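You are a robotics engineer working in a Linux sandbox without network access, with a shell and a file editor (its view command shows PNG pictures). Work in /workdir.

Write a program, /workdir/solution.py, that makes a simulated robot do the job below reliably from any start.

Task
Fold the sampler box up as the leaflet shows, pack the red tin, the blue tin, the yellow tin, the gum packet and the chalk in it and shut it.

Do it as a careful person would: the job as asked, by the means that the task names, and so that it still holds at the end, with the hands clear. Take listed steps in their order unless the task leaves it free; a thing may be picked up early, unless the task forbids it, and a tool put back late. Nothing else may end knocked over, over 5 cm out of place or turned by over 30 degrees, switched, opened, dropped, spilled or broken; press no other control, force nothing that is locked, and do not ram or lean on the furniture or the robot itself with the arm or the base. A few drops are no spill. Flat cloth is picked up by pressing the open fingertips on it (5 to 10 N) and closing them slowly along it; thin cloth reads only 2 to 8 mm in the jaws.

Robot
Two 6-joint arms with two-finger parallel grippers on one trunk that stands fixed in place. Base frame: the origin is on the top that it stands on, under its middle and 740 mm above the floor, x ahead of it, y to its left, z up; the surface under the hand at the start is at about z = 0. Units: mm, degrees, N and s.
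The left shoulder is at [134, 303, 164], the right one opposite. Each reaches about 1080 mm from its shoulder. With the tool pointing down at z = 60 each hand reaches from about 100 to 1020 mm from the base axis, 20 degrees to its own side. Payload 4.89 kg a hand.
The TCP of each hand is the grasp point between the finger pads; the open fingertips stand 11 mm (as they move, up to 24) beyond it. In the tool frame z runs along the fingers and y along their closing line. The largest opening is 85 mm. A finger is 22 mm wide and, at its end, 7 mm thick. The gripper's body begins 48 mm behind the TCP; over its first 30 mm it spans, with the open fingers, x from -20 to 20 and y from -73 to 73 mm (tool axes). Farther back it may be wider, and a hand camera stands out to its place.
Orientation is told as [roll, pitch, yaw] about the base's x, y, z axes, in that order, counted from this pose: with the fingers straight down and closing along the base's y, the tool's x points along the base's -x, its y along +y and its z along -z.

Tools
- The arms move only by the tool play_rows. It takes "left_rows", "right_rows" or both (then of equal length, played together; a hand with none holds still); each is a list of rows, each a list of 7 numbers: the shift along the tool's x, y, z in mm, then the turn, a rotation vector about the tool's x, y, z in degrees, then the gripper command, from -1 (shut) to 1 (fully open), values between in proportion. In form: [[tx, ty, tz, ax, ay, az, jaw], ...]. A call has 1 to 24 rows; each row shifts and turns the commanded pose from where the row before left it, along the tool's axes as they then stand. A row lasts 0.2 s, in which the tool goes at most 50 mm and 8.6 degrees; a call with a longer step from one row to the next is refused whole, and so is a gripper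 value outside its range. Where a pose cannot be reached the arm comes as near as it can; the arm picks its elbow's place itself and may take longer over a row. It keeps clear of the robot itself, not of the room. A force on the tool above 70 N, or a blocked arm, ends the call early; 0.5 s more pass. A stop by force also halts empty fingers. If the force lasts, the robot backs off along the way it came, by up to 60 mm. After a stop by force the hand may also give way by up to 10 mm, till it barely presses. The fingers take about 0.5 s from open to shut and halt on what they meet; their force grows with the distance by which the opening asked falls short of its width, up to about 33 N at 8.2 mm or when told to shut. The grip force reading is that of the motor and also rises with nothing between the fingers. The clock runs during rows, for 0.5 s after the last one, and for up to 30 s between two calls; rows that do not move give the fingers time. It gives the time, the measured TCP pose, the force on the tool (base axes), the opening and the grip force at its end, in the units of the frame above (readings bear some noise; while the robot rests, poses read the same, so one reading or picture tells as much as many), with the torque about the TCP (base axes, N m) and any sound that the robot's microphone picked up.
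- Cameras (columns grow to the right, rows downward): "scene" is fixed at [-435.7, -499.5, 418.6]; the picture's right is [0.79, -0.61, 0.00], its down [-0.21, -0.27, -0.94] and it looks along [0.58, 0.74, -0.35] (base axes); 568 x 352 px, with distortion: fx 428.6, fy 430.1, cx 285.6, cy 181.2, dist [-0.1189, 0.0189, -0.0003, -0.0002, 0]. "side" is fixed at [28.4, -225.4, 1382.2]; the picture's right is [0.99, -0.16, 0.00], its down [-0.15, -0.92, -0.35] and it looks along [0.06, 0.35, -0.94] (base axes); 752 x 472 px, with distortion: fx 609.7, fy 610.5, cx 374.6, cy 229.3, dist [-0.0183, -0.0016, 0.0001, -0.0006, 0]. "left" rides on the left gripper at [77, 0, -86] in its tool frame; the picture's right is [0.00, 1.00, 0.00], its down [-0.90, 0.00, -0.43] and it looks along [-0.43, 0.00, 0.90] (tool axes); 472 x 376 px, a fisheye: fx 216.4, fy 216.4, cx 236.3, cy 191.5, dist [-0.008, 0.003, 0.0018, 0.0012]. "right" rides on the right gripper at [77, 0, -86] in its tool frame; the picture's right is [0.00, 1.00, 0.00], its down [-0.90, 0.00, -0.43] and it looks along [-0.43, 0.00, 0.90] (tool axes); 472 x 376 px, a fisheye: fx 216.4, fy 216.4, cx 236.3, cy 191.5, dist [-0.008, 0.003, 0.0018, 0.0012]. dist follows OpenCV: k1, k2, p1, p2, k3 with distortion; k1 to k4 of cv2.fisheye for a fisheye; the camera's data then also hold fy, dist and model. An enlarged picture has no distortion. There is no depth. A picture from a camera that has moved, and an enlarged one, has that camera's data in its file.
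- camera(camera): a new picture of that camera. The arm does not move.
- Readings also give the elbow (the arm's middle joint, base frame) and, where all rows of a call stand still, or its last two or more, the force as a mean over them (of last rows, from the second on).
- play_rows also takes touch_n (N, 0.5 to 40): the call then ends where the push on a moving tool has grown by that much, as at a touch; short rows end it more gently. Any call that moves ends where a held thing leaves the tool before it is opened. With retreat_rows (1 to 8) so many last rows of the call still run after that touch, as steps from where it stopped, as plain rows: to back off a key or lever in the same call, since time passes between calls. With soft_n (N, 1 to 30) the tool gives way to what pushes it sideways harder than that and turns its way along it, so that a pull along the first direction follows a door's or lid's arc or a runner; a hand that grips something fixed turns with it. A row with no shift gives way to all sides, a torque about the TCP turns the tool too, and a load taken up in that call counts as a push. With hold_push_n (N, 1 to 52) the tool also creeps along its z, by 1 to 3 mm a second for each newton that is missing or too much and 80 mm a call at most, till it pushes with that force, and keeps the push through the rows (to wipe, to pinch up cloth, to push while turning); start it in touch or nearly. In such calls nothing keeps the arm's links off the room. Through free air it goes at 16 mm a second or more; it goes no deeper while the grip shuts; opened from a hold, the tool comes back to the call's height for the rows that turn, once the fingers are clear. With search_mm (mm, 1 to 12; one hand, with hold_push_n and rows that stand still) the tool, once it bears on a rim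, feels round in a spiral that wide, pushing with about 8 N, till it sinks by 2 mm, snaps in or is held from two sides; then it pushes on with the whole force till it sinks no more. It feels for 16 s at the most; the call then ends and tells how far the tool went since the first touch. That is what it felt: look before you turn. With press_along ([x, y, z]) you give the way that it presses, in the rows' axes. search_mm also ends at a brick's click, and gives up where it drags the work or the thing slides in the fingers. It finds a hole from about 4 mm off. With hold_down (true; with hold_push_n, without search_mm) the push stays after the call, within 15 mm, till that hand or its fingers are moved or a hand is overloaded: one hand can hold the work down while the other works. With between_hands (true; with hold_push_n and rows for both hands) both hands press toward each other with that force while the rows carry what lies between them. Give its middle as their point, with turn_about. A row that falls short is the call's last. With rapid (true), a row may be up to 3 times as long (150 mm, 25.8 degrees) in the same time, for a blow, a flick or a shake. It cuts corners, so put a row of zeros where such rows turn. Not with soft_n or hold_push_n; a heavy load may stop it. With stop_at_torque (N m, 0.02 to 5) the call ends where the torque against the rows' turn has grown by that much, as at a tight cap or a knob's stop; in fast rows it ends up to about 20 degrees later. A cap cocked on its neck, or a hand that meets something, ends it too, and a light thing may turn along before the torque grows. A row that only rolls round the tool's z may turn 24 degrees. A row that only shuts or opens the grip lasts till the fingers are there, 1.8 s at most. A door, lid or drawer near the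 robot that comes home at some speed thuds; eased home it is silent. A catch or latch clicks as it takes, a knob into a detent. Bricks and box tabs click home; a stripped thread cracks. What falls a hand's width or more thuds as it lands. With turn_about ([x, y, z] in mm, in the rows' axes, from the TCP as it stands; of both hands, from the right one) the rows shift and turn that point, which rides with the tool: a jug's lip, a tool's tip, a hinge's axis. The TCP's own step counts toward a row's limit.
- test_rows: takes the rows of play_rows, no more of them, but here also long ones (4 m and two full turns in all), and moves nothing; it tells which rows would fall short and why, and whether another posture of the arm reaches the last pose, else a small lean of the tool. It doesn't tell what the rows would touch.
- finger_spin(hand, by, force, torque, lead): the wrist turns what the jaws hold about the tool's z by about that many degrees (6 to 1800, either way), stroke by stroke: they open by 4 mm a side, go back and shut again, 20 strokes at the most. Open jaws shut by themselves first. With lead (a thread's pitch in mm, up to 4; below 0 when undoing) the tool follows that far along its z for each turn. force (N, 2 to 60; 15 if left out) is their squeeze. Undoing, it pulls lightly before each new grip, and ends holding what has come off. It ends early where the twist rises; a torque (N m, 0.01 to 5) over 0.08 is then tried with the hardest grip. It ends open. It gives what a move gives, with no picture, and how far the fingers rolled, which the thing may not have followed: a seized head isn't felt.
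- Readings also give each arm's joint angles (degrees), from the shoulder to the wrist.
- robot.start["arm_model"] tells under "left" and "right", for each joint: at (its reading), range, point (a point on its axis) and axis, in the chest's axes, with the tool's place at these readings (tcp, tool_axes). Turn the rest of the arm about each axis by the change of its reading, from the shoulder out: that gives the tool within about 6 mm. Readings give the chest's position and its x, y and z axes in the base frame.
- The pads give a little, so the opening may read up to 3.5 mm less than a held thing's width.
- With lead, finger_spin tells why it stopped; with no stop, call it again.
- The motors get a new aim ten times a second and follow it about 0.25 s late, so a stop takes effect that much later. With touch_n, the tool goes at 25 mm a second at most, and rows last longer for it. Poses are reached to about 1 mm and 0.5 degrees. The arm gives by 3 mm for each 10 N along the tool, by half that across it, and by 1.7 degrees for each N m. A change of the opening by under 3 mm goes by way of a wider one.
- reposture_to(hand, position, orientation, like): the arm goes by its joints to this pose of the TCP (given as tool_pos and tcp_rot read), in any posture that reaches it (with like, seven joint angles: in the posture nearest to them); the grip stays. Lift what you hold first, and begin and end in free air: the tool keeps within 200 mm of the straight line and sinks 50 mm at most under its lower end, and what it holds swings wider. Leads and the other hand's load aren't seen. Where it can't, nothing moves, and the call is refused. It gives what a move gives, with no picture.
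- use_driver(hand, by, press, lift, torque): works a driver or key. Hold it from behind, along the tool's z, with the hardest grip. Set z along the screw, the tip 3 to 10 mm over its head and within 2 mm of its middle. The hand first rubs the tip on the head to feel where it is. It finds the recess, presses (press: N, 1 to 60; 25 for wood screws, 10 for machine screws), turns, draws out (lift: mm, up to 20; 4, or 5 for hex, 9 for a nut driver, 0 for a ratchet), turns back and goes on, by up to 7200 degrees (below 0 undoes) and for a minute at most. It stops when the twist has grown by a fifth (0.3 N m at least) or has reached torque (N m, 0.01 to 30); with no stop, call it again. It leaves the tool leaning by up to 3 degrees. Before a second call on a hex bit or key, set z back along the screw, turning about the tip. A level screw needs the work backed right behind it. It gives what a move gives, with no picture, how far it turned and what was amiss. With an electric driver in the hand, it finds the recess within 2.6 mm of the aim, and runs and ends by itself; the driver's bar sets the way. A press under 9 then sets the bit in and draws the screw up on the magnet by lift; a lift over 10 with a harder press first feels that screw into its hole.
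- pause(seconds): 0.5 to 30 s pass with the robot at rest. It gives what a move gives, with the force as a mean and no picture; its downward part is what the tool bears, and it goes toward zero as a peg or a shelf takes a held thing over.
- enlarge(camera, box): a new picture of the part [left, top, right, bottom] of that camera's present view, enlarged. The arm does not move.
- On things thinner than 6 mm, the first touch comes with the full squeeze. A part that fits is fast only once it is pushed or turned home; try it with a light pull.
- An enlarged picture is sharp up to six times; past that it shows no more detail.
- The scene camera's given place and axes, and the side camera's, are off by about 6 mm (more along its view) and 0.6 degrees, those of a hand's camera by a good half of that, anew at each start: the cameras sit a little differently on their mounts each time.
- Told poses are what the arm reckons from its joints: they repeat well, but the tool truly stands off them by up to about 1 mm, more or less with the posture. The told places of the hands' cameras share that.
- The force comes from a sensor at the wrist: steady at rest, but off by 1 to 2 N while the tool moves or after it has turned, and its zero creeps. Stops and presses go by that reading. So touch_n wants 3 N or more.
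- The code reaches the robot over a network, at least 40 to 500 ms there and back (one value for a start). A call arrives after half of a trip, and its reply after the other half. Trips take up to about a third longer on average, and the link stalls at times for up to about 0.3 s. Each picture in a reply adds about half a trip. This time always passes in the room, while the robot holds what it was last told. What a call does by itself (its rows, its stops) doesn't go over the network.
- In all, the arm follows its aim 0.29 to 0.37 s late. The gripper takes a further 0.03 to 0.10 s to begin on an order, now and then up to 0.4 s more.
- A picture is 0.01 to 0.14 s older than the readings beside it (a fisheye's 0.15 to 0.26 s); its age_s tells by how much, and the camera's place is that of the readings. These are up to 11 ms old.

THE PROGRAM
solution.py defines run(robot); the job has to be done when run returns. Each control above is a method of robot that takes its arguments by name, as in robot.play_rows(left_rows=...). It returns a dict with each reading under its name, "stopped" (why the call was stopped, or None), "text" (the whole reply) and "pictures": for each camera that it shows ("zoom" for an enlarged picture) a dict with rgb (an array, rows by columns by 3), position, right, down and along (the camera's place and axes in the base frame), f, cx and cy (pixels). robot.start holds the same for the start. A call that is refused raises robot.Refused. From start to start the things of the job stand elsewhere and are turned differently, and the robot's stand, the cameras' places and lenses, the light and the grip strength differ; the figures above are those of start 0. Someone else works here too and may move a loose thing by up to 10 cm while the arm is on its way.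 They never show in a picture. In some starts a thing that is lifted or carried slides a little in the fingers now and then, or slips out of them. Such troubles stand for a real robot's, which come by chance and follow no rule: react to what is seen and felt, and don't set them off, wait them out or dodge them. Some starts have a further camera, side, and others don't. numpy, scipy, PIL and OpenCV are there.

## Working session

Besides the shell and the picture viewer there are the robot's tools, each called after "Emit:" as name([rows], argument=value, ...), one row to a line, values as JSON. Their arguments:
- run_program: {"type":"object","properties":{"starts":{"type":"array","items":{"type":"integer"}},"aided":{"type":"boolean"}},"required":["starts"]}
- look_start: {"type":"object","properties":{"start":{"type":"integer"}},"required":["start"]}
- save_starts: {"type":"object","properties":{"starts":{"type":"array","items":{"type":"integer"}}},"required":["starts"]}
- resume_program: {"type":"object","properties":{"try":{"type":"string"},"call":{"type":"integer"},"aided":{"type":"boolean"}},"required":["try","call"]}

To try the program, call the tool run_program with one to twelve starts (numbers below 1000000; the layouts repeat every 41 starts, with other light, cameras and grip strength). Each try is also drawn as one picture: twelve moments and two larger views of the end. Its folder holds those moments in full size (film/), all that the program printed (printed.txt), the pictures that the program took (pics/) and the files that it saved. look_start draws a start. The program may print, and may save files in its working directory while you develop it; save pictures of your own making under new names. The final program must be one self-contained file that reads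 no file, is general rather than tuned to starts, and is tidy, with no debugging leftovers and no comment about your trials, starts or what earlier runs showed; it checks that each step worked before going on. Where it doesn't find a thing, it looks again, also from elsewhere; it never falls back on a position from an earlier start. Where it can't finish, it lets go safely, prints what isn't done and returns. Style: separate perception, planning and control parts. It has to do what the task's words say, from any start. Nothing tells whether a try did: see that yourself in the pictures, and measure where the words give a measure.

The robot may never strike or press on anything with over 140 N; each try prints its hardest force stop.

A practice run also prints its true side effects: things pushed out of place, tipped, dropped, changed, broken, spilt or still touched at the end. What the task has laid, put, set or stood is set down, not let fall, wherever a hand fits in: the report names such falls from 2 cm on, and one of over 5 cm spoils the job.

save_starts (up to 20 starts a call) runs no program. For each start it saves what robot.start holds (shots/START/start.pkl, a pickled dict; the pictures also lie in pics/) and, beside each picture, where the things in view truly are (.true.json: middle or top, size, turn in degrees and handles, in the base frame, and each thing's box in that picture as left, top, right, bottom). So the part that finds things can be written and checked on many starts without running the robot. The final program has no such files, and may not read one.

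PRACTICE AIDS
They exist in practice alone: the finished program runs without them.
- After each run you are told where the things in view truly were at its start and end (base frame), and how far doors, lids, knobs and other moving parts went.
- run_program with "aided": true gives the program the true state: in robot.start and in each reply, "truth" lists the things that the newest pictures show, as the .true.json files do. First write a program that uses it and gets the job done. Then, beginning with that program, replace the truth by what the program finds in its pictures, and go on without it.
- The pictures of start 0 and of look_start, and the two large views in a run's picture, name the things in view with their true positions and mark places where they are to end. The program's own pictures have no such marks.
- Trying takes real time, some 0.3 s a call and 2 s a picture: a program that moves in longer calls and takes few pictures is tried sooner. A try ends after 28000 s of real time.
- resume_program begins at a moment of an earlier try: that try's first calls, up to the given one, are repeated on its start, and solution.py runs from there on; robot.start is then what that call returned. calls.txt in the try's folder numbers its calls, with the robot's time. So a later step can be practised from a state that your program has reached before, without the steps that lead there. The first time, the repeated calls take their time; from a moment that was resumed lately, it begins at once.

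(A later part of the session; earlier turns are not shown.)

```bash
cd /workdir; cat src/e_job*
```

```text
# ----------------------------------------------------------------------------
# The job
# ----------------------------------------------------------------------------

TRIES = 4
# Card springs back: for each kind of crease, how far it is bent, where it then rests, and the rests that will do.
Fold = namedtuple("Fold", "bent rest least most")
FOLDS = {"side": Fold(148, 82, 72, 100), "ear": Fold(152, 86, 70, 115), "wing": Fold(105, 52, 44, 100),
         "flap": Fold(171, 97, 93, 115)}
ROLLED = {"front": 89.5, "top": 91, "inner": 88.5, ("side", 1): 89, ("side", -1): 89, ("ear", 1, 1): 90, ("ear", -1, 1): 90}
RAISED = {"back": 46, "lid": 17}
TUCKED = {"back": 90, "lid": 58, ("wing", 1): 88, ("wing", -1): 88, ("ear", 1, -1): 90, ("ear", -1, -1): 90}
SHUT = {"lid": 89, "flap": 93}
LATCHING_PLACE, CLOSING_PLACE = Place(95, 165, -108), Place(105, 205, -8)


def every(ranges):
    """All combinations of these ranges of crease angles."""
    return [dict(zip(ranges, angles)) for angles in itertools.product(*ranges.values())]


class Job:
    """The steps of the leaflet. Each is looked at once it is done, and tried again if it has not worked."""

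    def __init__(self, robot):
        self.arms = Arms(robot)
        self.eyes = Eyes(self.arms)
        self.box = self.edge = self.board = None
        self.things, self.homes, self.slots = {}, {}, {}
        self.doubted, self.busy = {}, {}

    # Looking

    def believe(self, place=None, angles=()):
        self.box = Box(place or self.box.place, {**self.box.angles, **dict(angles)})
        tall = standing(self.box.angles, 60)
        self.arms.hurdles = self.box.place.point(skeleton(self.box.angles, tall)) if tall else None

    def survey(self, trials=()):
        self.let_go()
        self.arms.bring(**STANDBY)
        self.believe(*relocate(self.box, self.eyes.look(), self.edge, trials))

    def doubt(self, name, place):
        """A quick look has missed a thing. That counts, unless a search has since found it in the very same place."""
        if name not in self.doubted or np.linalg.norm(np.subtract(self.doubted[name], place)) > 4:
            self.doubted[name] = place
            raise Trouble(f"the {name} has been moved")

    def glance(self):
        """Just before the hands go down the box must still be in its place."""
        if has_moved(self.box, self.eyes.look()):
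            self.doubt("box", self.box.place)

    def find_blank(self):
        """Find the blank, and use its known outline to measure how the cameras sit on the hands."""
        self.arms.together({hand: [risen(self.arms.aim[hand])] for hand in HANDS})
        between_hands = Box(Place(*(STANDBY["left"].p + STANDBY["right"].p)[:2] / 2, 0), {})
        for _ in range(TRIES):
            self.arms.bring(**STANDBY)
            views = self.eyes.look()
            self.edge = table_edge(views)
            box = search_place(between_hands, views, self.edge, 200, 60)
            for hand in HANDS:
                for pose in viewpoints(hand, box.place.point([0, 0, 0])):
                    self.arms.bring(**{**ASIDE, hand: pose})
                    views += self.eyes.look([hand])
            box = fit_outline(search_place(box, views, self.edge, 150, 12), views, reaches=(18, 10))[0]
            self.box, marks = fit_outline(box, views, reaches=(12, 6, 3, 2), calibrate=True)
            if marks > 500 and not any(has_moved(self.box, [view]) for view in (views[1], views[-1])):
                self.eyes.mounts = {view.hand: view.mount for view in views}
                return
        raise Trouble("the blank is not to be seen")

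    def look_for(self, names):
        """Look from one place after another, first where they were last seen, until these things are plainly seen.

        For a thing that looks askew from everywhere the nearest view counts.
        """
        glimpses = {name: [] for name in names}
        for pose in lookouts([self.things[name].foot for name in names if name in self.things], self.box.place):
            self.arms.bring(right=pose)
            view, = self.eyes.look(["right"])
            for name in list(glimpses):
                sighting = find_thing(view, THINGS[name], self.box.place)
                if sighting and sighting.askew:
                    glimpses[name].append((np.linalg.norm(sighting.foot - view.camera()[0]), sighting))
                elif sighting:
                    self.things[name] = sighting
                    del glimpses[name]
            if not glimpses:
                return
        for name, seen in glimpses.items():
            if not seen:
                raise Trouble(f"the {name} is not to be seen")
            self.things[name] = min(seen, key=lambda glimpse: glimpse[0])[1]

    def find_things(self):
        self.look_for(THINGS)
        self.homes, self.slots, self.board = dict(self.things), slots_for(self.things), board_under(self.things.values())

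    # What the steps share

    def until(self, done, act, check, tries=TRIES):
        """Act and check until a thing is done."""
        for _ in range(tries):
            if done():
                return
            try:
                act()
            except Trouble as trouble:
                print("Trying again:", trouble)
            check()
        if not done():
            raise Trouble("it has not worked in several tries")

    def let_go(self, *hands):
        """Take the hands off the box and up, the last one to touch it first. `busy` tells how far their jaws must open."""
        for hand in hands or list(self.busy)[::-1]:
            gap, up = self.busy.pop(hand), Z
            if gap:
                self.arms.jaws(hand, gap)
                up = self.arms.aim[hand].R[:, 2] / self.arms.aim[hand].R[2, 2]
            self.arms.shift(hand, 12 * up, 4)
            self.arms.shift(hand, max(HOVER + 25 - self.arms.aim[hand].p[2], 15) * up, 20)

    def set_to_work(self, hand, strokes, holds, newtons):
        """Hold the box down with the other hand and bring this one to the start of a stroke, which is given."""
        arms, place, holder = self.arms, self.box.place, OTHER[hand]
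        holds = clear_of_walls(self.box, holder, holds)
        _, i, j = roomiest(place, hand, strokes, holds)
        stroke, (above, touch) = ([place.pose(pose) for pose in poses] for poses in (strokes[i], holds[j]))
        arms.bring(**{holder: above, hand: stroke[0]})
        self.glance()
        self.busy = {holder: 0, hand: 0}
        arms.approach(holder, shifted(touch, 6 * Z))
        if not arms.press(holder, -Z, newtons, 35):
            raise Trouble("the holding hand met nothing")
        return stroke

    # Moving the box

    def move_box(self, goal, slack=9):
        self.until(lambda: self.box.place.offset(goal) < slack, lambda: self.carry(goal), self.survey)

    def carry(self, goal):
        """Slide the box by a wall that stands."""
        arms = self.arms
        route = [self.box.place] + box_route(self.box, goal, self.board)
        ways = [[shifted(route[0].pose(grip), 55 * Z)] + [place.pose(grip) for place in route]
                for grip in (front_grips() if self.box.angles.get("front", 0) > 80 else side_grips())]
        way = best_alone(ways)
        arms.bring(left=ASIDE["left"], right=way[0])
        self.glance()
        self.busy["right"] = way[0].gap
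        arms.approach("right", way[1])
        arms.jaws("right", 0)
        if not 1 < arms.measured("right").gap < 13:
            raise Trouble("the wall is not in the jaws")
        arms.follow("right", [pose._replace(gap=0) for pose in way[2:]], 12, 4)
        self.believe(goal)

    def drag(self, goal):
        """Slide the flat blank under two fingertips."""
        arms, place = self.arms, self.box.place
        by = 1.35 * np.array([goal.x - place.x, goal.y - place.y, 0])
        ways = [[shifted(touch, HOVER * Z), shifted(touch, 6 * Z), shifted(touch, by)]
                for touch in map(place.pose, dragging_touches())]
        above, near, _ = best_alone(ways)
        arms.bring(left=ASIDE["left"], right=above)
        self.glance()
        self.busy["right"] = 0
        arms.approach("right", near)
        arms.press("right", -Z, 14, 20)
        arms.shift("right", by, 8)
        self.believe(goal)

    # Folding

    def fold(self, name, act):
        fold = FOLDS[name if name in FOLDS else name[0]]

        def bend():
            act(fold.bent)
            self.believe(angles={name: fold.rest})

        self.until(lambda: fold.least <= self.box.angles.get(name, 0) <= fold.most, bend,
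                   lambda: self.survey(every({name: range(-88 * (name[0] == "ear"), 121, 4)})))

    def lift_panel(self, hand, crease, stroke, flat):
        """Go a lifting stroke. A flat panel's edge is first felt for, and the stroke shifted to it."""
        arms, out = self.arms, self.box.place.along(bearing(crease.out))
        arms.approach(hand, shifted(stroke[1], 7 * Z))
        arms.follow(hand, [stroke[1]], 4)
        if arms.measured(hand).p[2] > stroke[1].p[2] + 4:
            self.board = self.board._replace(half_size=self.board.half_size + 10)
            raise Trouble("the finger has come down on something beside the panel")
        if flat:
            if not crease.juts:
                arms.press(hand, -Z, 2, 2)
            arms.shift(hand, -5 * out, 4)
            if not arms.press(hand, -out, 15, 13):
                raise Trouble("the panel's edge was not felt")
            stroke = [shifted(pose, arms.aim[hand].p - stroke[2].p) for pose in stroke]
        arms.follow(hand, stroke[2:], 5, guard=35)
        return stroke

    def fold_over(self, hand, name, crease, bent, tilts, points):
        """Bend a panel over a crease that lies on the table, and keep it there till it takes a set."""
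        start = max(self.box.angles.get(name, 0), 0)
        strokes = lifting_strokes(crease, start * (start > 6), bent, tilts)
        stroke = self.lift_panel(hand, crease, self.set_to_work(hand, strokes, holds_at(points), 42), start <= 6)
        self.arms.wait(5)
        self.arms.follow(hand, stroke[:len(stroke) // 2:-2], 12)
        self.arms.shift(hand, 8 * self.box.place.along(bearing(crease.out)))

    def fold_side(self, side, bent):
        if side > 0:
            def goal():
                return place_for_first_side(self.box.place, self.edge, self.board)
            self.until(lambda: self.box.place.offset(goal()) < 12, lambda: self.drag(goal()), self.survey)
        else:
            self.move_box(Place(max(10, self.edge + 70), 180, -8))
        points = [(-side * u, v) for u in (15, 30) for v in (-30, -12)]
        self.fold_over("right" if side > 0 else "left", ("side", side), SIDES[side], bent, (0, 15 * side), points)

    def turn_front_out(self):
        self.move_box(place_for_front(self.edge, self.board))

    def fold_ear(self, side, end, bent):
        self.turn_front_out()
        hand = "right" if end > 0 else "left"
        strokes = ear_strokes(side, end, self.box.angles.get(("ear", side, end), 0), bent)
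        stroke = self.set_to_work(hand, strokes, holds_at([(-15 * side, -15 * end)], (0, 15, 30)), 20)
        self.arms.approach(hand, stroke[1])
        self.arms.follow(hand, stroke[2:], 10)
        self.arms.wait(5)
        self.arms.follow(hand, stroke[:9:-1], 14)

    def fold_sides_and_ears(self):
        for side in (1, -1):
            self.fold(("side", side), lambda bent: self.fold_side(side, bent))
        for side, end in ((1, 1), (-1, 1), (-1, -1), (1, -1)):
            self.fold(("ear", side, end), lambda bent: self.fold_ear(side, end, bent))

    def roll_front(self):
        """Raise the front wall, roll the inner wall over the ears and pinch the two flat."""
        arms, (place, angles) = self.arms, self.box
        front, roll = angles.get("front", 0), angles.get("top", 0) + angles.get("inner", 0)
        straddle = straddling_stroke()
        if front > 80:
            straddle = straddle[2:]
            self.set_to_work("right", [[shifted(straddle[0], 40 * Z)] + straddle], front_holds(), 42)
        else:
            stroke = self.set_to_work("right", [front_stroke(front * (front > 3), roll)], front_holds(), 42)
            self.lift_panel("right", FRONT, stroke, front <= 3)
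        self.busy["right"] = 40
        for pose in straddle:
            arms.follow("right", [place.pose(pose)], 3, 6, guard=35)
            arms.bide("right", 15)
        for _ in range(TRIES):
            if arms.measured("right").gap > 11:
                arms.follow("right", map(place.pose, easing_stroke()), 2)
        if not 6 < arms.measured("right").gap <= 11:
            raise Trouble("the front wall is not pinched flat")

    def latch_front(self):
        """While one hand keeps the rolled wall flat, the other presses on it till its tabs click into the floor."""
        arms = self.arms
        self.turn_front_out()
        self.roll_front()
        self.let_go("left")
        arms.bring(steady=True, left=STANDBY["left"])
        self.believe(angles=ROLLED)
        arms.follow("right", [place.pose(PINCH) for place in box_route(self.box, LATCHING_PLACE, self.board)], 12, 4)
        self.believe(LATCHING_PLACE)
        presses = latching_presses()
        above, touch = map(LATCHING_PLACE.pose, presses[roomiest(LATCHING_PLACE, "right", [[PINCH]], presses)[2]])
        arms.bring(steady=True, left=above)
        self.busy["left"] = 0
        arms.approach("left", shifted(touch, 8 * Z))
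        arms.press("left", -Z, 25, 30)
        arms.jaws("right", 7)
        for newtons in (38, 52):
            if "click" not in arms.sounds:
                arms.press("left", -Z, newtons, 15)
        if "click" not in arms.sounds:
            raise Trouble("the tabs have not clicked")
        arms.jaws("right", 24)
        arms.press("left", -Z, 45, 15)
        arms.wait(3)
        self.let_go()
        arms.bring(right=ASIDE["right"])

    def lock_front(self):
        trials = ([ROLLED] + every({"front": range(0, 57, 4), "top": [0], "inner": [0]})
                  + every({"front": (33, 42, 51), "top": (10, 31, 52), "inner": range(10, 71, 15)}))
        self.arms.sounds = ""
        self.until(lambda: "click" in self.arms.sounds and self.box.angles.get("front", 0) > 80, self.latch_front,
                   lambda: self.survey(trials))

    def turn_lid_out(self):
        self.move_box(Place(self.edge + 203, 205, -92), 7)

    def fold_wing(self, side, bent):
        self.turn_lid_out()
        points = [(side * u, v) for v in (-188, -175) for u in (10, -20)]
        self.fold_over("left", ("wing", side), WINGS[side], bent, (0, -20, 20, -35, 35), points)

    def fold_flap(self, bent):
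        self.turn_lid_out()
        self.fold_over("left", "flap", FLAP, bent, (0,), [(0, -173)])

    def raise_lid(self):
        self.turn_lid_out()
        stroke = self.set_to_work("left", raising_strokes(), raising_holds(), 20)
        self.arms.follow("left", stroke[1:3], 25)
        self.arms.follow("left", stroke[3:], 10)
        self.arms.wait(15)
        self.arms.follow("left", stroke[:10:-1], 20)
        self.arms.shift("left", self.box.place.along([0, -40, 40]))
        self.believe(angles=RAISED)

    def survey_lid(self):
        self.survey(every({"back": range(34, 59, 4), "lid": range(5, 30, 4)}) + every({"back": range(0, 33, 4), "lid": [0]}))

    def crease_lid(self):
        for side in (1, -1):
            self.fold(("wing", side), lambda bent: self.fold_wing(side, bent))
        self.fold("flap", self.fold_flap)
        self.until(lambda: self.box.angles.get("back", 0) > 33, self.raise_lid, self.survey_lid)

    # Packing

    def hover_over(self, name):
        """Bring the open jaws over a thing, with a fresh look at it from there. Gives the stroke that packs it."""
        kind, others = THINGS[name], [sighting for other, sighting in self.things.items() if other != name]
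        for _ in range(TRIES):
            known = self.things[name]
            stroke = packing_stroke(kind, roomy_grips(kind, known, others, self.box), known.foot,
                                    self.slots[name], self.box.place, self.homes[name])
            self.arms.bring(left=ASIDE["left"], right=stroke[1])
            sighting = find_thing(*self.eyes.look(["right"]), kind, self.box.place)
            if sighting is None or (sighting.askew and not known.askew):
                self.doubt(name, known.foot[:2])
                break
            self.things[name] = sighting
            if np.linalg.norm(sighting.foot - known.foot) < 2.5:
                break
        return stroke

    def take_up(self, name, take):
        """Go down round a thing, or as far as what lies beside it allows, see that it is still there, and grip it."""
        arms, known = self.arms, self.things[name]
        self.busy["right"] = take.gap
        try:
            arms.approach("right", take)
        except Trouble:
            if arms.measured("right").p[2] - take.p[2] > THING_HEIGHT + 2:
                raise
            arms.shift("right", 3 * Z)
        if known.foot[2] == BOARD_HEIGHT and not lies_there(*self.eyes.look(["right"]), THINGS[name], known):
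            self.doubt(name, known.foot[:2])
        arms.jaws("right", 0)

    def has_thing(self):
        return self.arms.measured("right").gap > THING_HEIGHT - 5

    def carry_thing(self, name, poses):
        self.arms.follow("right", poses, 25)
        if not self.has_thing():
            raise Trouble(f"the {name} is not in the jaws")

    def put_in(self, name):
        """Take a thing to its slot. If it cannot be set down there, it is put back."""
        arms = self.arms
        self.move_box(Place(max(self.edge + 203, 110), 205, -92), 25)
        stroke = self.hover_over(name)
        self.take_up(name, stroke[0])
        take, above, *way, put = (pose._replace(gap=0) for pose in stroke)
        try:
            self.carry_thing(name, [above])
            self.carry_thing(name, way)
            if arms.lower("right", put) > 11:
                raise Trouble(f"the {name} did not go down into its place")
        except Trouble:
            if self.has_thing():
                self.carry_thing(name, [shifted(arms.aim["right"], (above.p - arms.aim["right"].p) * Z), above])
                arms.lower("right", take)
            raise
        self.busy["right"] = arms.measured("right").gap + 9
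        self.things[name] = Sighting(self.box.place.point([*self.slots[name], CARD]), self.box.place.yaw)

    def pack(self, name):
        """A thing that has slipped into the box and cannot be brought to its slot may stay where it is."""
        def in_slot():
            return np.linalg.norm(self.box.place.local(self.things[name].foot)[:2] - self.slots[name]) < 9

        def check():
            self.survey()
            self.look_for([name])

        try:
            self.until(in_slot, lambda: self.put_in(name), check, 2 * TRIES)
        except Trouble:
            check()
            if not in_box(self.things[name].foot, self.box.place):
                raise
            self.slots[name] = self.box.place.local(self.things[name].foot)[:2]

    def check_packing(self):
        self.look_for(THINGS)
        for name in THINGS:
            self.pack(name)

    # Shutting

    def tuck(self):
        """Both hands press the wings in and take the lid down by them, till they are inside the side walls."""
        arms = self.arms
        self.move_box(CLOSING_PLACE)
        self.survey_lid()
        (place, angles), strokes = self.box, {}
        for hand, side in MIRROR.items():
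            ways = tucking_strokes(side, angles["back"], angles["lid"], angles["wing", side])
            strokes[hand] = [place.pose(pose) for pose in ways[roomiest(place, hand, ways)[1]]]
        arms.bring(**{hand: shifted(stroke[0], 70 * Z) for hand, stroke in strokes.items()})
        self.glance()
        self.busy = dict.fromkeys(HANDS, 0)
        for hand, stroke in strokes.items():
            arms.approach(hand, stroke[0])
        try:
            arms.together({hand: stroke[1:] for hand, stroke in strokes.items()}, 5, guard=20)
            self.believe(angles=TUCKED)
        finally:
            arms.together({hand: [shifted(arms.aim[hand], place.along([25 * side, 0, 5]))]
                           for hand, side in MIRROR.items()}, 8)

    def press_lid(self):
        arms, place = self.arms, self.box.place
        stroke = best_alone([[place.pose(pose) for pose in way] for way in shutting_strokes(self.box.angles["lid"])])
        arms.bring(right=stroke[0])
        self.glance()
        self.busy["right"] = 0
        arms.approach("right", stroke[1])
        arms.follow("right", stroke[2:], 5, guard=14)
        arms.wait(5)
        self.believe(angles=SHUT)

    def shut(self):
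        tucked = [{**TUCKED, "lid": lid} for lid in range(40, 93, 2)]
        sprung = every({"back": range(40, 61, 4), "lid": range(12, 41, 4), ("wing", 1): [54], ("wing", -1): [54]})
        self.until(lambda: self.box.angles["back"] > 80, self.tuck, lambda: self.survey(tucked + sprung))
        self.until(lambda: self.box.angles["lid"] > 86, self.press_lid, lambda: self.survey(tucked), 2 * TRIES)

    def steps(self):
        return ([("find the blank", self.find_blank), ("find the things", self.find_things),
                 ("fold up the sides and their ears", self.fold_sides_and_ears), ("lock the front wall", self.lock_front),
                 ("crease the lid", self.crease_lid)]
                + [("pack the " + name, lambda name=name: self.pack(name)) for name in THINGS]
                + [("check the packing", self.check_packing), ("shut the lid", self.shut)])


def run(robot):
    job = Job(robot)
    steps = job.steps()
    try:
        while steps:
            steps[0][1]()
            steps.pop(0)
        print("The box is folded, packed and shut.")
    except Trouble as trouble:
        print(f"Gave up: {trouble}. Not done:", "; ".join(what for what, _ in steps))
        try:
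            job.let_go()
            job.arms.bring(**STANDBY)
        except Trouble as trouble:
            print("The hands could not be taken clear:", trouble)
```

```bash
cd /workdir; cat src/a_geom* src/c_plan*
```

```text
"""Fold the sampler box, pack the five things in it and shut it.

Parts: geometry, perception, planning, control, and the job that joins them.
Lengths are in mm, angles in degrees, forces in N.
"""
import heapq
import itertools
from collections import namedtuple

import cv2
import numpy as np
from scipy import ndimage, optimize
from scipy.spatial.transform import Rotation

# ----------------------------------------------------------------------------
# Geometry
# ----------------------------------------------------------------------------

X, Y, Z = np.eye(3)
HANDS = ("left", "right")
OTHER = {"left": "right", "right": "left"}
FINGERS_DOWN = np.diag([-1.0, 1.0, -1.0])
WIDEST = 85.0
HALF_FINGER = 11.0

# A TCP place, the tool's axes as columns, and the opening of the jaws.
Pose = namedtuple("Pose", "p R gap")


class Trouble(Exception):
    """A step cannot be done, or did not work."""


def sin(a):
    return np.sin(np.radians(a))


def cos(a):
    return np.cos(np.radians(a))


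def dot(a, b):
    return (a * b).sum(-1)


def wrap(a, period=360):
    return (a + period / 2) % period - period / 2


def bearing(a):
    return np.array([cos(a), sin(a), 0.0])


def turn(axis, angle):
    return cv2.Rodrigues(np.asarray(axis, float) * np.radians(angle))[0]


def tool_axes(yaw, lean=0, toward=0):
    """Fingers down and turned by yaw, then the wrist leant toward a bearing."""
    return turn(bearing(toward + 90), lean) @ turn(Z, yaw) @ FINGERS_DOWN


def tip_reach(gap):
    """How far the fingertips stand beyond the TCP at this opening."""
    return np.sqrt(57.5 ** 2 - (gap / 2 - 5.7) ** 2) - 33.9


def tip_at(point, axes, gap=0, x=0, y=0):
    """The pose that puts the point (x, y) of the fingertips' plane on `point`."""
    return Pose(np.asarray(point, float) - axes @ [x, y, tip_reach(gap)], axes, gap)


def shifted(pose, by):
    return pose._replace(p=pose.p + by)


def between(start, end, share):
    swing = Rotation.from_matrix(start.R.T @ end.R).as_rotvec(degrees=True)
    return Pose(start.p + share * (end.p - start.p), start.R @ turn(swing, share), start.gap)


def least_gap(first, first_radius, second, second_radius):
    """The least distance between two sets of capsules."""
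    a, b = first[..., :, None, 0, :], second[..., None, :, 0, :]
    u, v, w = first[..., :, None, 1, :] - a, second[..., None, :, 1, :] - b, a - b
    uu, uv, vv, uw, vw = dot(u, u), dot(u, v), dot(v, v), dot(u, w), dot(v, w)
    s = np.clip((uv * vw - vv * uw) / (uu * vv - uv * uv + 1e-6), 0, 1)
    t = np.clip((uv * s + vw) / vv, 0, 1)
    s = np.clip((uv * t - uw) / uu, 0, 1)
    apart = np.linalg.norm(w + s[..., None] * u - t[..., None] * v, axis=-1)
    return (apart - first_radius[:, None] - second_radius).min((-1, -2))


class Place(namedtuple("Place", "x y yaw")):
    """A frame on the table."""

    def along(self, direction):
        return np.asarray(direction, float) @ turn(Z, self.yaw).T

    def point(self, local):
        return self.along(local) + [self.x, self.y, 0]

    def local(self, point):
        return (np.asarray(point, float) - [self.x, self.y, 0]) @ turn(Z, self.yaw)

    def offset(self, other):
        """About how far the base's rim lies from where it does in another place."""
        return np.hypot(self.x - other.x, self.y - other.y) + 1.4 * abs(wrap(self.yaw - other.yaw))

    def pose(self, local):
        return Pose(self.point(local.p), turn(Z, self.yaw) @ local.R, local.gap)


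# ----------------------------------------------------------------------------
# Planning: the arms as capsules, and ways through free air
# ----------------------------------------------------------------------------

SHOULDER = {"left": np.array([60.0, 420, 164]), "right": np.array([60.0, -420, 164])}
MIRROR = {"left": -1, "right": 1}
JOINT_RANGE = np.array([[-170, 170], [-95, 112], [2, 159], [-66, 273], [15, 165], [-175, 175]])
MM_PER_DEGREE = np.array([3, 3, 7, 3, 3, 2])
# Foot, shoulder, upper arm, elbow, forearm, three wrist links, knuckles, two fingers, camera.
LINK_RADIUS = np.array([85, 85, 80, 55, 38, 40, 40, 40, 18, 13, 13, 20.0])
MAST = np.array([[[0, 0, 0], [0, 0, 40]], [[-85, 0, 85], [45, 0, 85]], [[0, 0, 90], [-220, 0, 1000]]], float)
MAST_RADIUS = np.array([55, 27, 21.0])
# Where the hands wait: clear of each other, with both cameras on the work.
STANDBY = {"left": tip_at([-130, 230, 235], tool_axes(270)), "right": tip_at([180, 170, 235], tool_axes(90))}
ASIDE = {"left": tip_at([-250, 230, 235], tool_axes(270, 15, 180)), "right": tip_at([280, 60, 260], tool_axes(90))}


def stack(poses):
    return Pose(*(np.array(part, float) for part in zip(*poses)))


def joints(hand, pose):
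    """Inverse kinematics (elbow up) of one pose or of a stack of poses."""
    side, z = MIRROR[hand], pose.R[..., 2]
    wrist = pose.p - 242 * z - SHOULDER[hand]
    swing = np.arctan2(wrist[..., 1], wrist[..., 0])
    swing = swing - side * np.arcsin(np.minimum(134 / np.hypot(wrist[..., 0], wrist[..., 1]), 1))
    out = np.stack([np.cos(swing), np.sin(swing), 0 * swing], -1)
    pitch = np.arctan2(dot(z, out), z[..., 2]) - np.pi / 2
    stub = out * np.sin(pitch)[..., None] + Z * np.cos(pitch)[..., None]
    far, high = dot(wrist - 100 * stub, out), (wrist - 100 * stub)[..., 2]
    elbow = np.arccos(np.clip((far ** 2 + high ** 2 - 425 ** 2 - 392 ** 2) / (2 * 425 * 392), -1, 1))
    lift = np.arctan2(far, high) - np.arctan2(392 * np.sin(elbow), 425 + 392 * np.cos(elbow))
    bend = np.arccos(np.clip(side * dot(z, np.cross(Z, out)), -1, 1))
    roll = side * np.arctan2(dot(pose.R[..., 0], np.cross(stub, z)), -dot(pose.R[..., 0], stub))
    q = wrap(np.degrees(np.stack([side * swing, lift, elbow, lift + elbow + np.pi / 2 - pitch, bend, roll], -1)))
    q[..., 3] = wrap(q[..., 3] - 103) + 103
    return q


def links(hand, q, gap=0):
    """Forward kinematics: the tool's pose and the end points of the links' capsules."""
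    side, origin = MIRROR[hand], SHOULDER[hand]
    swing, lift, elbow, nod, bend, roll = np.radians(np.moveaxis(q, -1, 0))[..., None]
    out = X * np.cos(swing) + side * Y * np.sin(swing)
    across = side * np.cross(Z, out)
    upper, fore, stub, ahead = (out * np.sin(a) + Z * np.cos(a) for a in
                                (lift, lift + elbow, lift + elbow - nod + np.pi / 2, lift + elbow - nod + np.pi))
    shoulder, knee = origin + 138 * across, origin + 7 * across + 425 * upper
    wrist1 = knee + 392 * fore
    wrist2 = wrist1 + 127 * across
    wrist3 = wrist2 + 100 * stub
    z = across * np.cos(bend) + ahead * np.sin(bend)
    x = np.cross(stub, z) * np.sin(side * roll) - stub * np.cos(roll)
    y = np.cross(z, x)
    tcp, half = wrist3 + 242 * z, np.asarray(gap)[..., None] / 2
    ends = [(origin - 130 * Z + 0 * x, origin + 20 * Z + 0 * x), (shoulder - 100 * across, shoulder + 20 * across),
            (shoulder, shoulder + 400 * upper), (knee + 20 * across, knee + 140 * across), (knee + 10 * fore, wrist1),
            (wrist1 - 20 * across, wrist1 + 120 * across), (wrist2 - 20 * stub, wrist3), (wrist3 - 20 * z, tcp - 100 * z),
            (tcp - (48 + 0.15 * half) * y - 66 * z, tcp + (48 + 0.15 * half) * y - 66 * z),
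            (tcp + (half + 14) * y - 24 * z, tcp + (half + 3) * y + 12 * z),
            (tcp - (half + 14) * y - 24 * z, tcp - (half + 3) * y + 12 * z),
            (tcp + 40 * x - 115 * z, tcp + 82 * x - 98 * z)]
    return Pose(tcp, np.stack([x, y, z], -1), gap), np.stack([np.stack(pair, -2) for pair in ends], -3)


def between_arms(first, second):
    return least_gap(first, LINK_RADIUS, second, LINK_RADIUS)


def leeway(hand, q, gap=0):
    """How far one arm is from its joints' ends, itself, the mast and the table; and its capsules."""
    body, r = links(hand, q, gap)[1], LINK_RADIUS
    bulk = [5, 6, 7, 11]
    margins = [
        (np.minimum(q - JOINT_RANGE[:, 0], JOINT_RANGE[:, 1] - q) * MM_PER_DEGREE).min(-1),
        least_gap(body[..., :3, :, :], r[:3], body[..., 5:, :, :], r[5:]),
        least_gap(body[..., 4:5, :, :], r[4:5], body[..., 8:, :, :], r[8:]),
        least_gap(body[..., 2:, :, :], r[2:], MAST, MAST_RADIUS),
        (body[..., 2].min(-1) - r)[..., bulk].min(-1),
    ]
    return np.min(margins, 0), body


def free_way(hand, start, goal, other, apart, hurdles=None):
    """Poses that take a hand from start to goal clear of everything, or None."""
    other_body = links(OTHER[hand], joints(OTHER[hand], other), other.gap)[1]
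    gap = max(start.gap, goal.gap)

    def room(q):
        margin, body = leeway(hand, q, gap)
        margin = np.minimum(margin, between_arms(body, other_body))
        x, y, z = np.moveaxis(body[..., 4:, :, :], -1, 0)
        over_things = z + 28 - np.where((y > -110) & ((y < 480) | (x > 240)), 65, 170)
        off_leaflet = np.maximum(0.82 * (345 + 0.7 * z - x), z - 265)
        margin = np.minimum(margin, (np.minimum(over_things, off_leaflet).min(-1) - LINK_RADIUS[4:]).min(-1))
        if hurdles is not None:
            margin = np.minimum(margin, least_gap(body[..., 4:, :, :], LINK_RADIUS[4:], hurdles, np.zeros(len(hurdles))))
        return margin

    ends = joints(hand, stack([start, goal]))
    at_ends = room(ends)
    if between_arms(links(hand, ends[1], goal.gap)[1], other_body) < apart:
        return None

    def passable(q):
        near = np.abs(q[:, None] - ends).max(-1)
        return room(q) >= np.minimum(clearance, (at_ends - 4 + 0.4 * near).min(-1))

    def line(a, b, stride):
        return np.linspace(a, b, int(np.abs(b - a).max() / stride) + 2)

    chance = np.random.RandomState(0)
    for count, clearance in ((0, 28), (40, 45), (80, 40), (160, 28)):
        spread = np.array([25, 15, 20, 25, 25, 30]) * chance.uniform(0.1, 0.6 + count / 100, (count, 1))
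        vias = ends[0] + chance.rand(count, 1) * (ends[1] - ends[0]) + chance.randn(count, 6) * spread
        nodes = np.vstack([ends, vias[passable(vias)]]) if count else ends
        length = np.linalg.norm((nodes[:, None] - nodes) * [2, 2, 2, 1, 1, 0.7], axis=-1)
        queue, reached = [(0, 0, [0])], set()
        while queue:
            _, gone, way = heapq.heappop(queue)
            if way[-1] in reached or (len(way) > 1 and not passable(line(*nodes[way[-2:]], 2.5)).all()):
                continue
            if way[-1] == 1:
                q = np.vstack([line(nodes[a], nodes[b], 0.5)[1:] for a, b in zip(way, way[1:])])
                return thinned(start, links(hand, q, goal.gap)[0]) + [goal]
            reached.add(way[-1])
            for node in set(range(len(nodes))) - reached:
                farther = gone + length[way[-1], node]
                heapq.heappush(queue, (farther + 1.5 * length[node, 1], farther, way + [node]))
    return None


def thinned(start, dense):
    """Of a dense stack of poses, those that lie about one row apart. The jaws stay as they are till the hand is away."""
    kept = [start]
    for p, axes in zip(dense.p, dense.R):
        if np.linalg.norm(p - kept[-1].p) > 34 or np.trace(kept[-1].R.T @ axes) < 1 + 2 * cos(6.8):
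            kept.append(Pose(p, axes, dense.gap if len(kept) > 3 else start.gap))
    return kept[1:]


def roomiest(place, hand, strokes, holds=None):
    """Choose among strokes of one hand, and holds of the other, given in the box's frame.

    Earlier ones are preferred while they have ample room. Gives the room and the indices.
    """
    ample = 35
    work = stack([stack([s[i] for i in np.linspace(0, len(s) - 1, 7).astype(int)]) for s in strokes])
    work_room, work_body = leeway(hand, joints(hand, place.pose(work)), work.gap)
    work_room = np.minimum(work_room.min(1), ample)
    if holds is None:
        return work_room.max(), work_room.argmax(), None
    hold = stack([stack(h) for h in holds])
    hold_room, hold_body = leeway(OTHER[hand], joints(OTHER[hand], place.pose(hold)), hold.gap)
    hold_room = np.minimum(hold_room.min(1), ample)
    best, promise = (-np.inf, 0, 0), work_room.copy()
    for _ in range(10):
        i = promise.argmax()
        rivals = np.flatnonzero(hold_room > best[0])
        if work_room[i] <= best[0] or not len(rivals):
            break
        room = between_arms(work_body[i][:, None], hold_body[rivals, -1][None]).min(0)
        room = np.minimum(np.minimum(room, hold_room[rivals]), work_room[i])
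        if room.max() > best[0]:
            best = (room.max(), i, rivals[room.argmax()])
            promise = np.minimum(work_room, between_arms(work_body, hold_body[best[2], -1]).min(1))
        work_room[i] = -np.inf
        promise[work_room <= best[0]] = -np.inf
    return best


def clear_of_walls(box, hand, holds):
    """Those holds in which the hand does not lean on a panel that stands."""
    names = standing(box.angles, 15)
    if not names:
        return holds
    walls = box.place.point(skeleton(box.angles, names))
    body = links(hand, joints(hand, box.place.pose(stack([hold[-1] for hold in holds]))))[1]
    room = least_gap(body[:, 7:], LINK_RADIUS[7:], walls, np.zeros(len(walls)))
    return [hold for hold, margin in zip(holds, room) if margin >= min(10, room.max())]


def best_alone(strokes, least_room=-10):
    """The roomiest of some strokes of the right hand, given in the base frame, while the left one is aside."""
    room, i, _ = roomiest(Place(0, 0, 0), "right", strokes, [[ASIDE["left"]]])
    if room < least_room:
        raise Trouble("the arm cannot get there")
    return strokes[i]


def box_room(spots, points, board):
    """For the box at each spot: how far its points are from the left arm's foot, the mast and the things' board.

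    Card that lies flat slides under the robot's feet.
    """
    raised = spots[:, None] + points[points[:, 2] > CARD]
    along = MAST[:, 1] - MAST[:, 0]
    offset = raised[..., None, :] - MAST[:, 0]
    offset -= along * np.clip(dot(offset, along) / dot(along, along), 0, 1)[..., None]
    room = np.minimum((np.linalg.norm(offset, axis=-1) - MAST_RADIUS).min(-1),
                      np.linalg.norm((raised - SHOULDER["left"])[..., :2], axis=-1) - 108).min(-1)
    beyond = np.abs(board.place.local(spots[:, None] + points)[..., :2]) - board.half_size
    return np.minimum(room, (np.linalg.norm(np.maximum(beyond, 0), axis=-1) + np.minimum(beyond.max(-1), 0)).min(-1))


def panel_points(angles):
    edges = skeleton(angles, PANELS)
    return np.unique(np.linspace(edges[:, 0], edges[:, 1], 4, endpoint=False).reshape(-1, 3).round(), axis=0)


SPOTS = np.stack(np.meshgrid(np.arange(-70, 126, 5.0), np.arange(130, 256, 5.0), 0), -1).reshape(-1, 3)


def box_route(box, goal, board):
    """Places through which the box slides and turns to `goal`, with as much room as may be."""
    points = panel_points(box.angles)
    yaws = np.linspace(box.place.yaw, goal.yaw, max(int(abs(goal.yaw - box.place.yaw) / 3), 8))[1:-1]
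    stride = ((SPOTS[:, None] - SPOTS) ** 2).sum(-1)
    cost, came_from = ((SPOTS - box.place.point([0, 0, 0])) ** 2).sum(-1), []
    for yaw in yaws:
        cost = cost + 25 * np.maximum(12 - box_room(SPOTS, Place(0, 0, yaw).along(points), board), 0) ** 2
        if yaw != yaws[-1]:
            came_from.append((cost + stride).argmin(1))
            cost = (cost + stride).min(1)
    way = [(cost + ((SPOTS - goal.point([0, 0, 0])) ** 2).sum(-1)).argmin()]
    for earlier in came_from[::-1]:
        way.insert(0, earlier[way[0]])
    return [Place(*SPOTS[i, :2], yaw) for i, yaw in zip(way, yaws)] + [goal]


def place_for_first_side(place, edge, board):
    """The nearest place, at the blank's own turn, where its first side and the finger that lifts it have room."""
    sweep = np.vstack([panel_points({("side", 1): angle}) for angle in (15, 50, 90, 120, 148)] + [[[160, 0, 5]]])
    room = np.minimum(box_room(SPOTS, place.along(sweep), board), SPOTS[:, 0] - edge - 30)
    way = np.linalg.norm(SPOTS - place.point([0, 0, 0]), axis=-1)
    worth = np.minimum(room, 14) - 0.02 * way - 0.1 * np.maximum(SPOTS[:, 0] - 50, 0)
    return Place(*SPOTS[worth.argmax(), :2], place.yaw)


def place_for_front(edge, board):
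    """With the front toward the things, as far out as leaves room for a finger between it and their board."""
    places = [Place(max(x, edge + 98), 188, -96) for x in range(26, 7, -2)]
    finger = [[-7, 211, 5], [7, 211, 5]]
    roomy = (place for place in places if box_room(place.point([[0, 0, 0]]), place.along(finger), board)[0] > 2)
    return next(roomy, places[-1])


def risen(pose):
    """Straight above a pose, and higher than the leaflet."""
    return shifted(pose, max(345 - pose.p[2], 1) * Z)


def viewpoints(hand, target):
    """Poses from which a hand's camera sees the target from several sides and heights."""
    toward = {"left": 200, "right": 0}[hand]
    poses = [tip_at(target + out * bearing(toward) + height * Z, tool_axes(toward + yaw, lean, toward))
             for yaw, height, out, lean in ((0, 220, 90, 20), (45, 115, 60, 25), (110, 125, 50, 20), (180, 220, 40, 15))]
    return [pose for pose in poses if leeway(hand, joints(hand, pose))[0] > 20]


def lookouts(spots, place):
    """Poses of the right hand from which to look at some spots, then all over the table and into the box."""
    spots = list(spots) + [(300, y, 0) for y in (200, 400, 550, 30)] + [place.point([0, 0, 0]), (200, 350, 0), (200, 50, 0)]
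    for spot in spots:
        poses = [tip_at(np.array([min(spot[0], 300), spot[1] - 30 - 4 * lean, 170]), tool_axes(90, lean, 270), WIDEST)
                 for lean in (0, 15, 30, 42)]
        yield poses[np.argmax(np.minimum(leeway("right", joints("right", stack(poses)), WIDEST)[0], 30))]
```

```bash
cd /workdir; cat src/d_ctrl*; cat pl.py | head -60; ls runs | tail -12; cat runs/062_start86/printed.txt | head -40; cat runs/062_start86/calls.txt | cut -c1-200
```

```text
# ----------------------------------------------------------------------------
# Control
# ----------------------------------------------------------------------------

class Arms:
    """Moves the hands along poses in the base frame and keeps track of what they were told."""

    def __init__(self, robot):
        self.robot = robot
        self.reading = robot.start
        self.aim = {hand: self.measured(hand) for hand in HANDS}
        self.tare = {hand: np.zeros(3) for hand in HANDS}
        self.hurdles = None
        self.sounds = ""

    def call(self, control, **arguments):
        try:
            reply = getattr(self.robot, control)(**arguments)
        except self.robot.Refused as refusal:
            raise Trouble(f"{control} was refused: {refusal}")
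        self.reading = {**self.reading, **reply}
        self.sounds += str(reply.get("heard") or "")
        return reply

    def measured(self, hand):
        axes = Rotation.from_euler("xyz", self.reading[hand + "_tcp_rot"], degrees=True).as_matrix() @ FINGERS_DOWN
        return Pose(np.array(self.reading[hand + "_tool_pos"], float), axes,
                    min(self.reading[hand + "_finger_gap"], WIDEST))

    def force(self, hand):
        return np.array(self.reading[hand + "_ft_force"]) - self.tare[hand]

    def rebase(self, hand):
        self.aim[hand] = self.measured(hand)._replace(gap=self.aim[hand].gap)

    def rows(self, stations, step, swing):
        """Yield (a row for each hand, their poses after it, the number of stations passed)."""
        here = dict(self.aim)
        for done, goals in enumerate(stations):
            moves = {hand: np.r_[goal.p - here[hand].p,
                                 Rotation.from_matrix(here[hand].R.T @ goal.R).as_rotvec(degrees=True),
                                 goal.gap - here[hand].gap] for hand, goal in goals.items()}
            count = 1 + int(max(max(np.linalg.norm(m[:3]) / step, np.linalg.norm(m[3:6]) / swing) for m in moves.values()))
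            for i in range(count):
                row = {}
                for hand, move in moves.items():
                    (p, axes, gap), part = here[hand], move / count
                    row[hand] = np.r_[axes.T @ part[:3], part[3:6], np.clip(2 * (gap + part[6]) / WIDEST - 1, -1, 1)].tolist()
                    here[hand] = Pose(p + part[:3], axes @ turn(part[3:6], 1), gap + part[6])
                yield row, dict(here), done + (i == count - 1)

    def together(self, courses, step=46, swing=8.4, guard=None):
        """Take the hands through their poses side by side, `step` mm and `swing` degrees a row at the most.

        With `guard` the move is given up where the push grows by that much.
        """
        stations = [dict(zip(courses, poses)) for poses in zip(*courses.values())]
        while stations:
            rows, passed, done = zip(*itertools.islice(self.rows(stations, step, swing), 24))
            self.call("play_rows", **{hand + "_rows": [row[hand] for row in rows] for hand in courses},
                      **({"touch_n": guard} if guard else {}))
            off = [max(np.linalg.norm(self.measured(hand).p - poses[hand].p) for hand in courses) for poses in passed]
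            stopped = self.reading["stopped"] or (off[-1] > 25 and "the aim was not reached")
            if not stopped:
                self.aim, stations = passed[-1], stations[done[-1]:]
                continue
            for hand in courses:
                self.rebase(hand)
            if "left the tool" not in stopped:
                raise Trouble("a move was stopped: " + stopped)
            stations = stations[done[np.argmin(off)]:]

    def follow(self, hand, poses, step=46, swing=8.4, guard=None):
        self.together({hand: poses}, step, swing, guard)

    def approach(self, hand, pose):
        """Go warily to a pose just short of touch, take out what is left of the way, and zero the force there."""
        self.follow(hand, [pose], 20, guard=12)
        for _ in range(3):
            if np.linalg.norm(self.measured(hand).p - pose.p) < 0.4:
                break
            self.rebase(hand)
            self.follow(hand, [pose])
        self.wait(0.5)
        self.tare[hand] = np.array(self.reading[hand + "_ft_force"])

    def shift(self, hand, by, step=46):
        self.follow(hand, [shifted(self.aim[hand], by)], step)

    def jaws(self, hand, gap):
        self.follow(hand, [self.aim[hand]._replace(gap=gap)] * 2)

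    def wait(self, seconds):
        self.call("pause", seconds=seconds)

    def bide(self, hand, newtons):
        """Give what the hand pushes some time to yield, till the push is down to that force."""
        for _ in range(3):
            if np.linalg.norm(self.force(hand)) > newtons:
                self.wait(1)

    def press(self, hand, direction, newtons, reach):
        """Advance until the hand pushes with that force. Tells whether it did within `reach`."""
        gone = 0
        while gone < reach:
            missing = newtons + self.force(hand) @ direction
            if missing < 0.15 * newtons:
                return True
            stride = np.clip(missing / 4.5, 0.7, 7)
            self.shift(hand, direction * stride, 3)
            gone += stride
        return False

    def lower(self, hand, pose):
        """Lower what the hand holds until it stands. Tells how far above the pose that was."""
        try:
            self.follow(hand, [shifted(pose, -Z)], 4, guard=5)
        except Trouble:
            self.rebase(hand)
        return self.measured(hand).p[2] - pose.p[2]

    def ways(self, goals, steady):
        """A free way for one hand after the other. Unless `steady`, a hand in the way may step aside first."""
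        plans = [[(hand, goals[hand]) for hand in order] for order in itertools.permutations(goals)]
        for refuge, hand in itertools.product(() if steady else (STANDBY, ASIDE), HANDS):
            plans.append([(hand, refuge[hand]._replace(gap=self.aim[hand].gap))]
                         + [(h, goals[h]) for h in (OTHER[hand], hand) if h in goals])
        for apart, plan in itertools.product((28, 18, 8), plans):
            at, ways = dict(self.aim), []
            for hand, goal in plan:
                way = free_way(hand, at[hand], goal, at[OTHER[hand]], apart, self.hurdles)
                if way is None:
                    break
                at[hand] = goal
                ways.append((hand, way))
            else:
                return ways
        raise Trouble("there is no free way for the hands")

    def bring(self, steady=False, **goals):
        """Take the hands through free air to their goals. A move that falls short is planned anew from there."""
        for last_try in (False, False, True):
            ways = self.ways(goals, steady)
            try:
                for hand, way in ways:
                    self.rebase(hand)
                    self.follow(hand, way)
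                return
            except Trouble:
                if last_try or self.reading["stopped"]:
                    raise


class Eyes:
    """Takes pictures with the hands' cameras and keeps what is known of their mounts."""

    def __init__(self, arms):
        self.arms = arms
        self.mounts = {hand: np.zeros(6) for hand in HANDS}

    def look(self, hands=HANDS):
        self.arms.wait(0.5)
        poses = {hand: self.arms.measured(hand) for hand in HANDS}
        bodies = {hand: links(hand, joints(hand, pose), pose.gap)[1] for hand, pose in poses.items()}
        return [View(hand, self.arms.call("camera", camera=hand)["pictures"][hand], self.mounts[hand],
                     (np.vstack([bodies[hand][:-1], bodies[OTHER[hand]], MAST]),
                      np.r_[LINK_RADIUS[:-1], LINK_RADIUS, MAST_RADIUS])) for hand in hands]


import glob
src=''.join(open(f).read() for f in ['src/a_geom.py']+sorted(glob.glob('src/b_*.py'))+['src/c_plan.py','src/c_strokes.py','src/d_ctrl.py']); exec(src)
np.set_printoptions(suppress=True,precision=1,linewidth=200)
NAMES=['base','sh','up','el','fore','w1','w2','w3','kn','f1','f2','cam']
def why(place,hand,stroke,hold):
    W=place.pose(stack(stroke));H=place.pose(hold[-1]); a,A=leeway(hand,joints(hand,W),W.gap); b,B=leeway(OTHER[hand],joints(OTHER[hand],H),H.gap)
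    w=min((round(float(least_gap(A[k,i:i+1],LINK_RADIUS[i:i+1],B[j:j+1],LINK_RADIUS[j:j+1]))),k,NAMES[i],NAMES[j]) for k in range(0,len(A),3) for i in range(12) for j in range(12))
    return round(a.min()),round(b),w
import vis,time,pickle
from PIL import Image
def viewof(f,gap=0):
    c=vis.load(f); h='left' if 'left' in f else 'right'
    A=np.array([c['right'],c['down'],c['along']]); T=np.array([[0,1,0],[-.904,0,-.4276],[-.4276,0,.904]]); R=A.T@T
    p=Pose(c['position']-R@[77,0,-86],R,gap); B=links(h,joints(h,p),gap)[1]
    return View(h,c,np.zeros(6),(np.vstack([B[:11],MAST]),np.r_[LINK_RADIUS[:11],MAST_RADIUS]))
def draw(box,view,k=1.5,reach=2):
    im=cv2.resize(np.uint8(view.rgb),None,fx=k,fy=k,interpolation=cv2.INTER_CUBIC)
    p,a,s=seen_rim(box,view)
    for q in view.pixels(p[s]): cv2.circle(im,tuple(int(v) for v in np.round((q+.5)*k-.5)),0,(255,0,255),-1)
    for q in outline_marks(box,view,reach)[1]: cv2.circle(im,tuple(int(v) for v in np.round((q+.5)*k-.5)),1,(255,255,0),-1)
    return im
def show(ims,n=3,f='m.png'):
    while len(ims)%n: ims=ims+[ims[0]*0]
    Image.fromarray(np.vstack([np.hstack(ims[i:i+n]) for i in range(0,len(ims),n)])).save(f)
def fmt(box): return str(np.array(box.place).round(1))+' '+' '.join(f"{k if isinstance(k,str) else k[0][0]+''.join('+-'[i<0] for i in k[1:])}={v:.1f}" for k,v in box.angles.items())
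def parts(hand,pose):
    q=joints(hand,pose); body,r=links(hand,q,pose.gap)[1],LINK_RADIUS
    def w(I,J,B2=None,r2=None):
        B2=body if B2 is None else B2; r2=r if r2 is None else r2
        return min((round(float(least_gap(body[i:i+1],r[i:i+1],B2[j:j+1],r2[j:j+1]))),NAMES[i],NAMES[j] if B2 is body else j) for i in I for j in J)
    return dict(q=q.round(),self=w(range(3),range(5,12)),fore=w([4],range(8,12)),mast=w(range(2,12),range(3),MAST,MAST_RADIUS),table=round((body[...,2].min(-1)-r)[[5,6,7,11]].min()))
def pair(L,R):
    A=links('left',joints('left',L),L.gap)[1];B=links('right',joints('right',R),R.gap)[1]
    return min((round(float(least_gap(A[i:i+1],LINK_RADIUS[i:i+1],B[j:j+1],LINK_RADIUS[j:j+1]))),NAMES[i],NAMES[j]) for i in range(12) for j in range(12))
import os
def recs(run,tags=None):
    d=glob.glob(f'/workdir/runs/{run:03d}_*' if isinstance(run,int) else '/workdir/runs/%03d_start%d'%run)[0]
    F=sorted(glob.glob(d+'/pics/*.png'),key=lambda f:int(os.path.basename(f).split('_')[0])); F=dict(zip([int(l.split()[0]) for l in open(d+'/calls.txt') if ' camera' in l or ' enlarge' in l][::-1],F[::-1]))
    for r in pickle.load(open(d+'/rec.pkl','rb')):
        if tags and r['tag'] not in tags: continue
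        for k in('prior','true','est'):
            if r.get(k): r[k]=Box(Place(*r[k][0]),r[k][1])
        r['run']=run; r['V']=lambda r=r:[View(h,vis.load(F[n]),m,b) for h,n,m,b in r['views']]
        yield r
061_start94
061_start99
062_start101
062_start107
062_start118
062_start121
062_start69
062_start76
062_start78
062_start86
062_start92
062_start97
1 1.4 s play_rows
2 6.6 s play_rows
3 10.0 s play_rows
4 11.2 s pause
5 11.5 s camera
6 11.8 s camera
7 16.8 s play_rows
8 20.2 s play_rows
9 21.4 s pause
10 21.6 s camera
11 23.5 s play_rows
12 27.0 s play_rows
```

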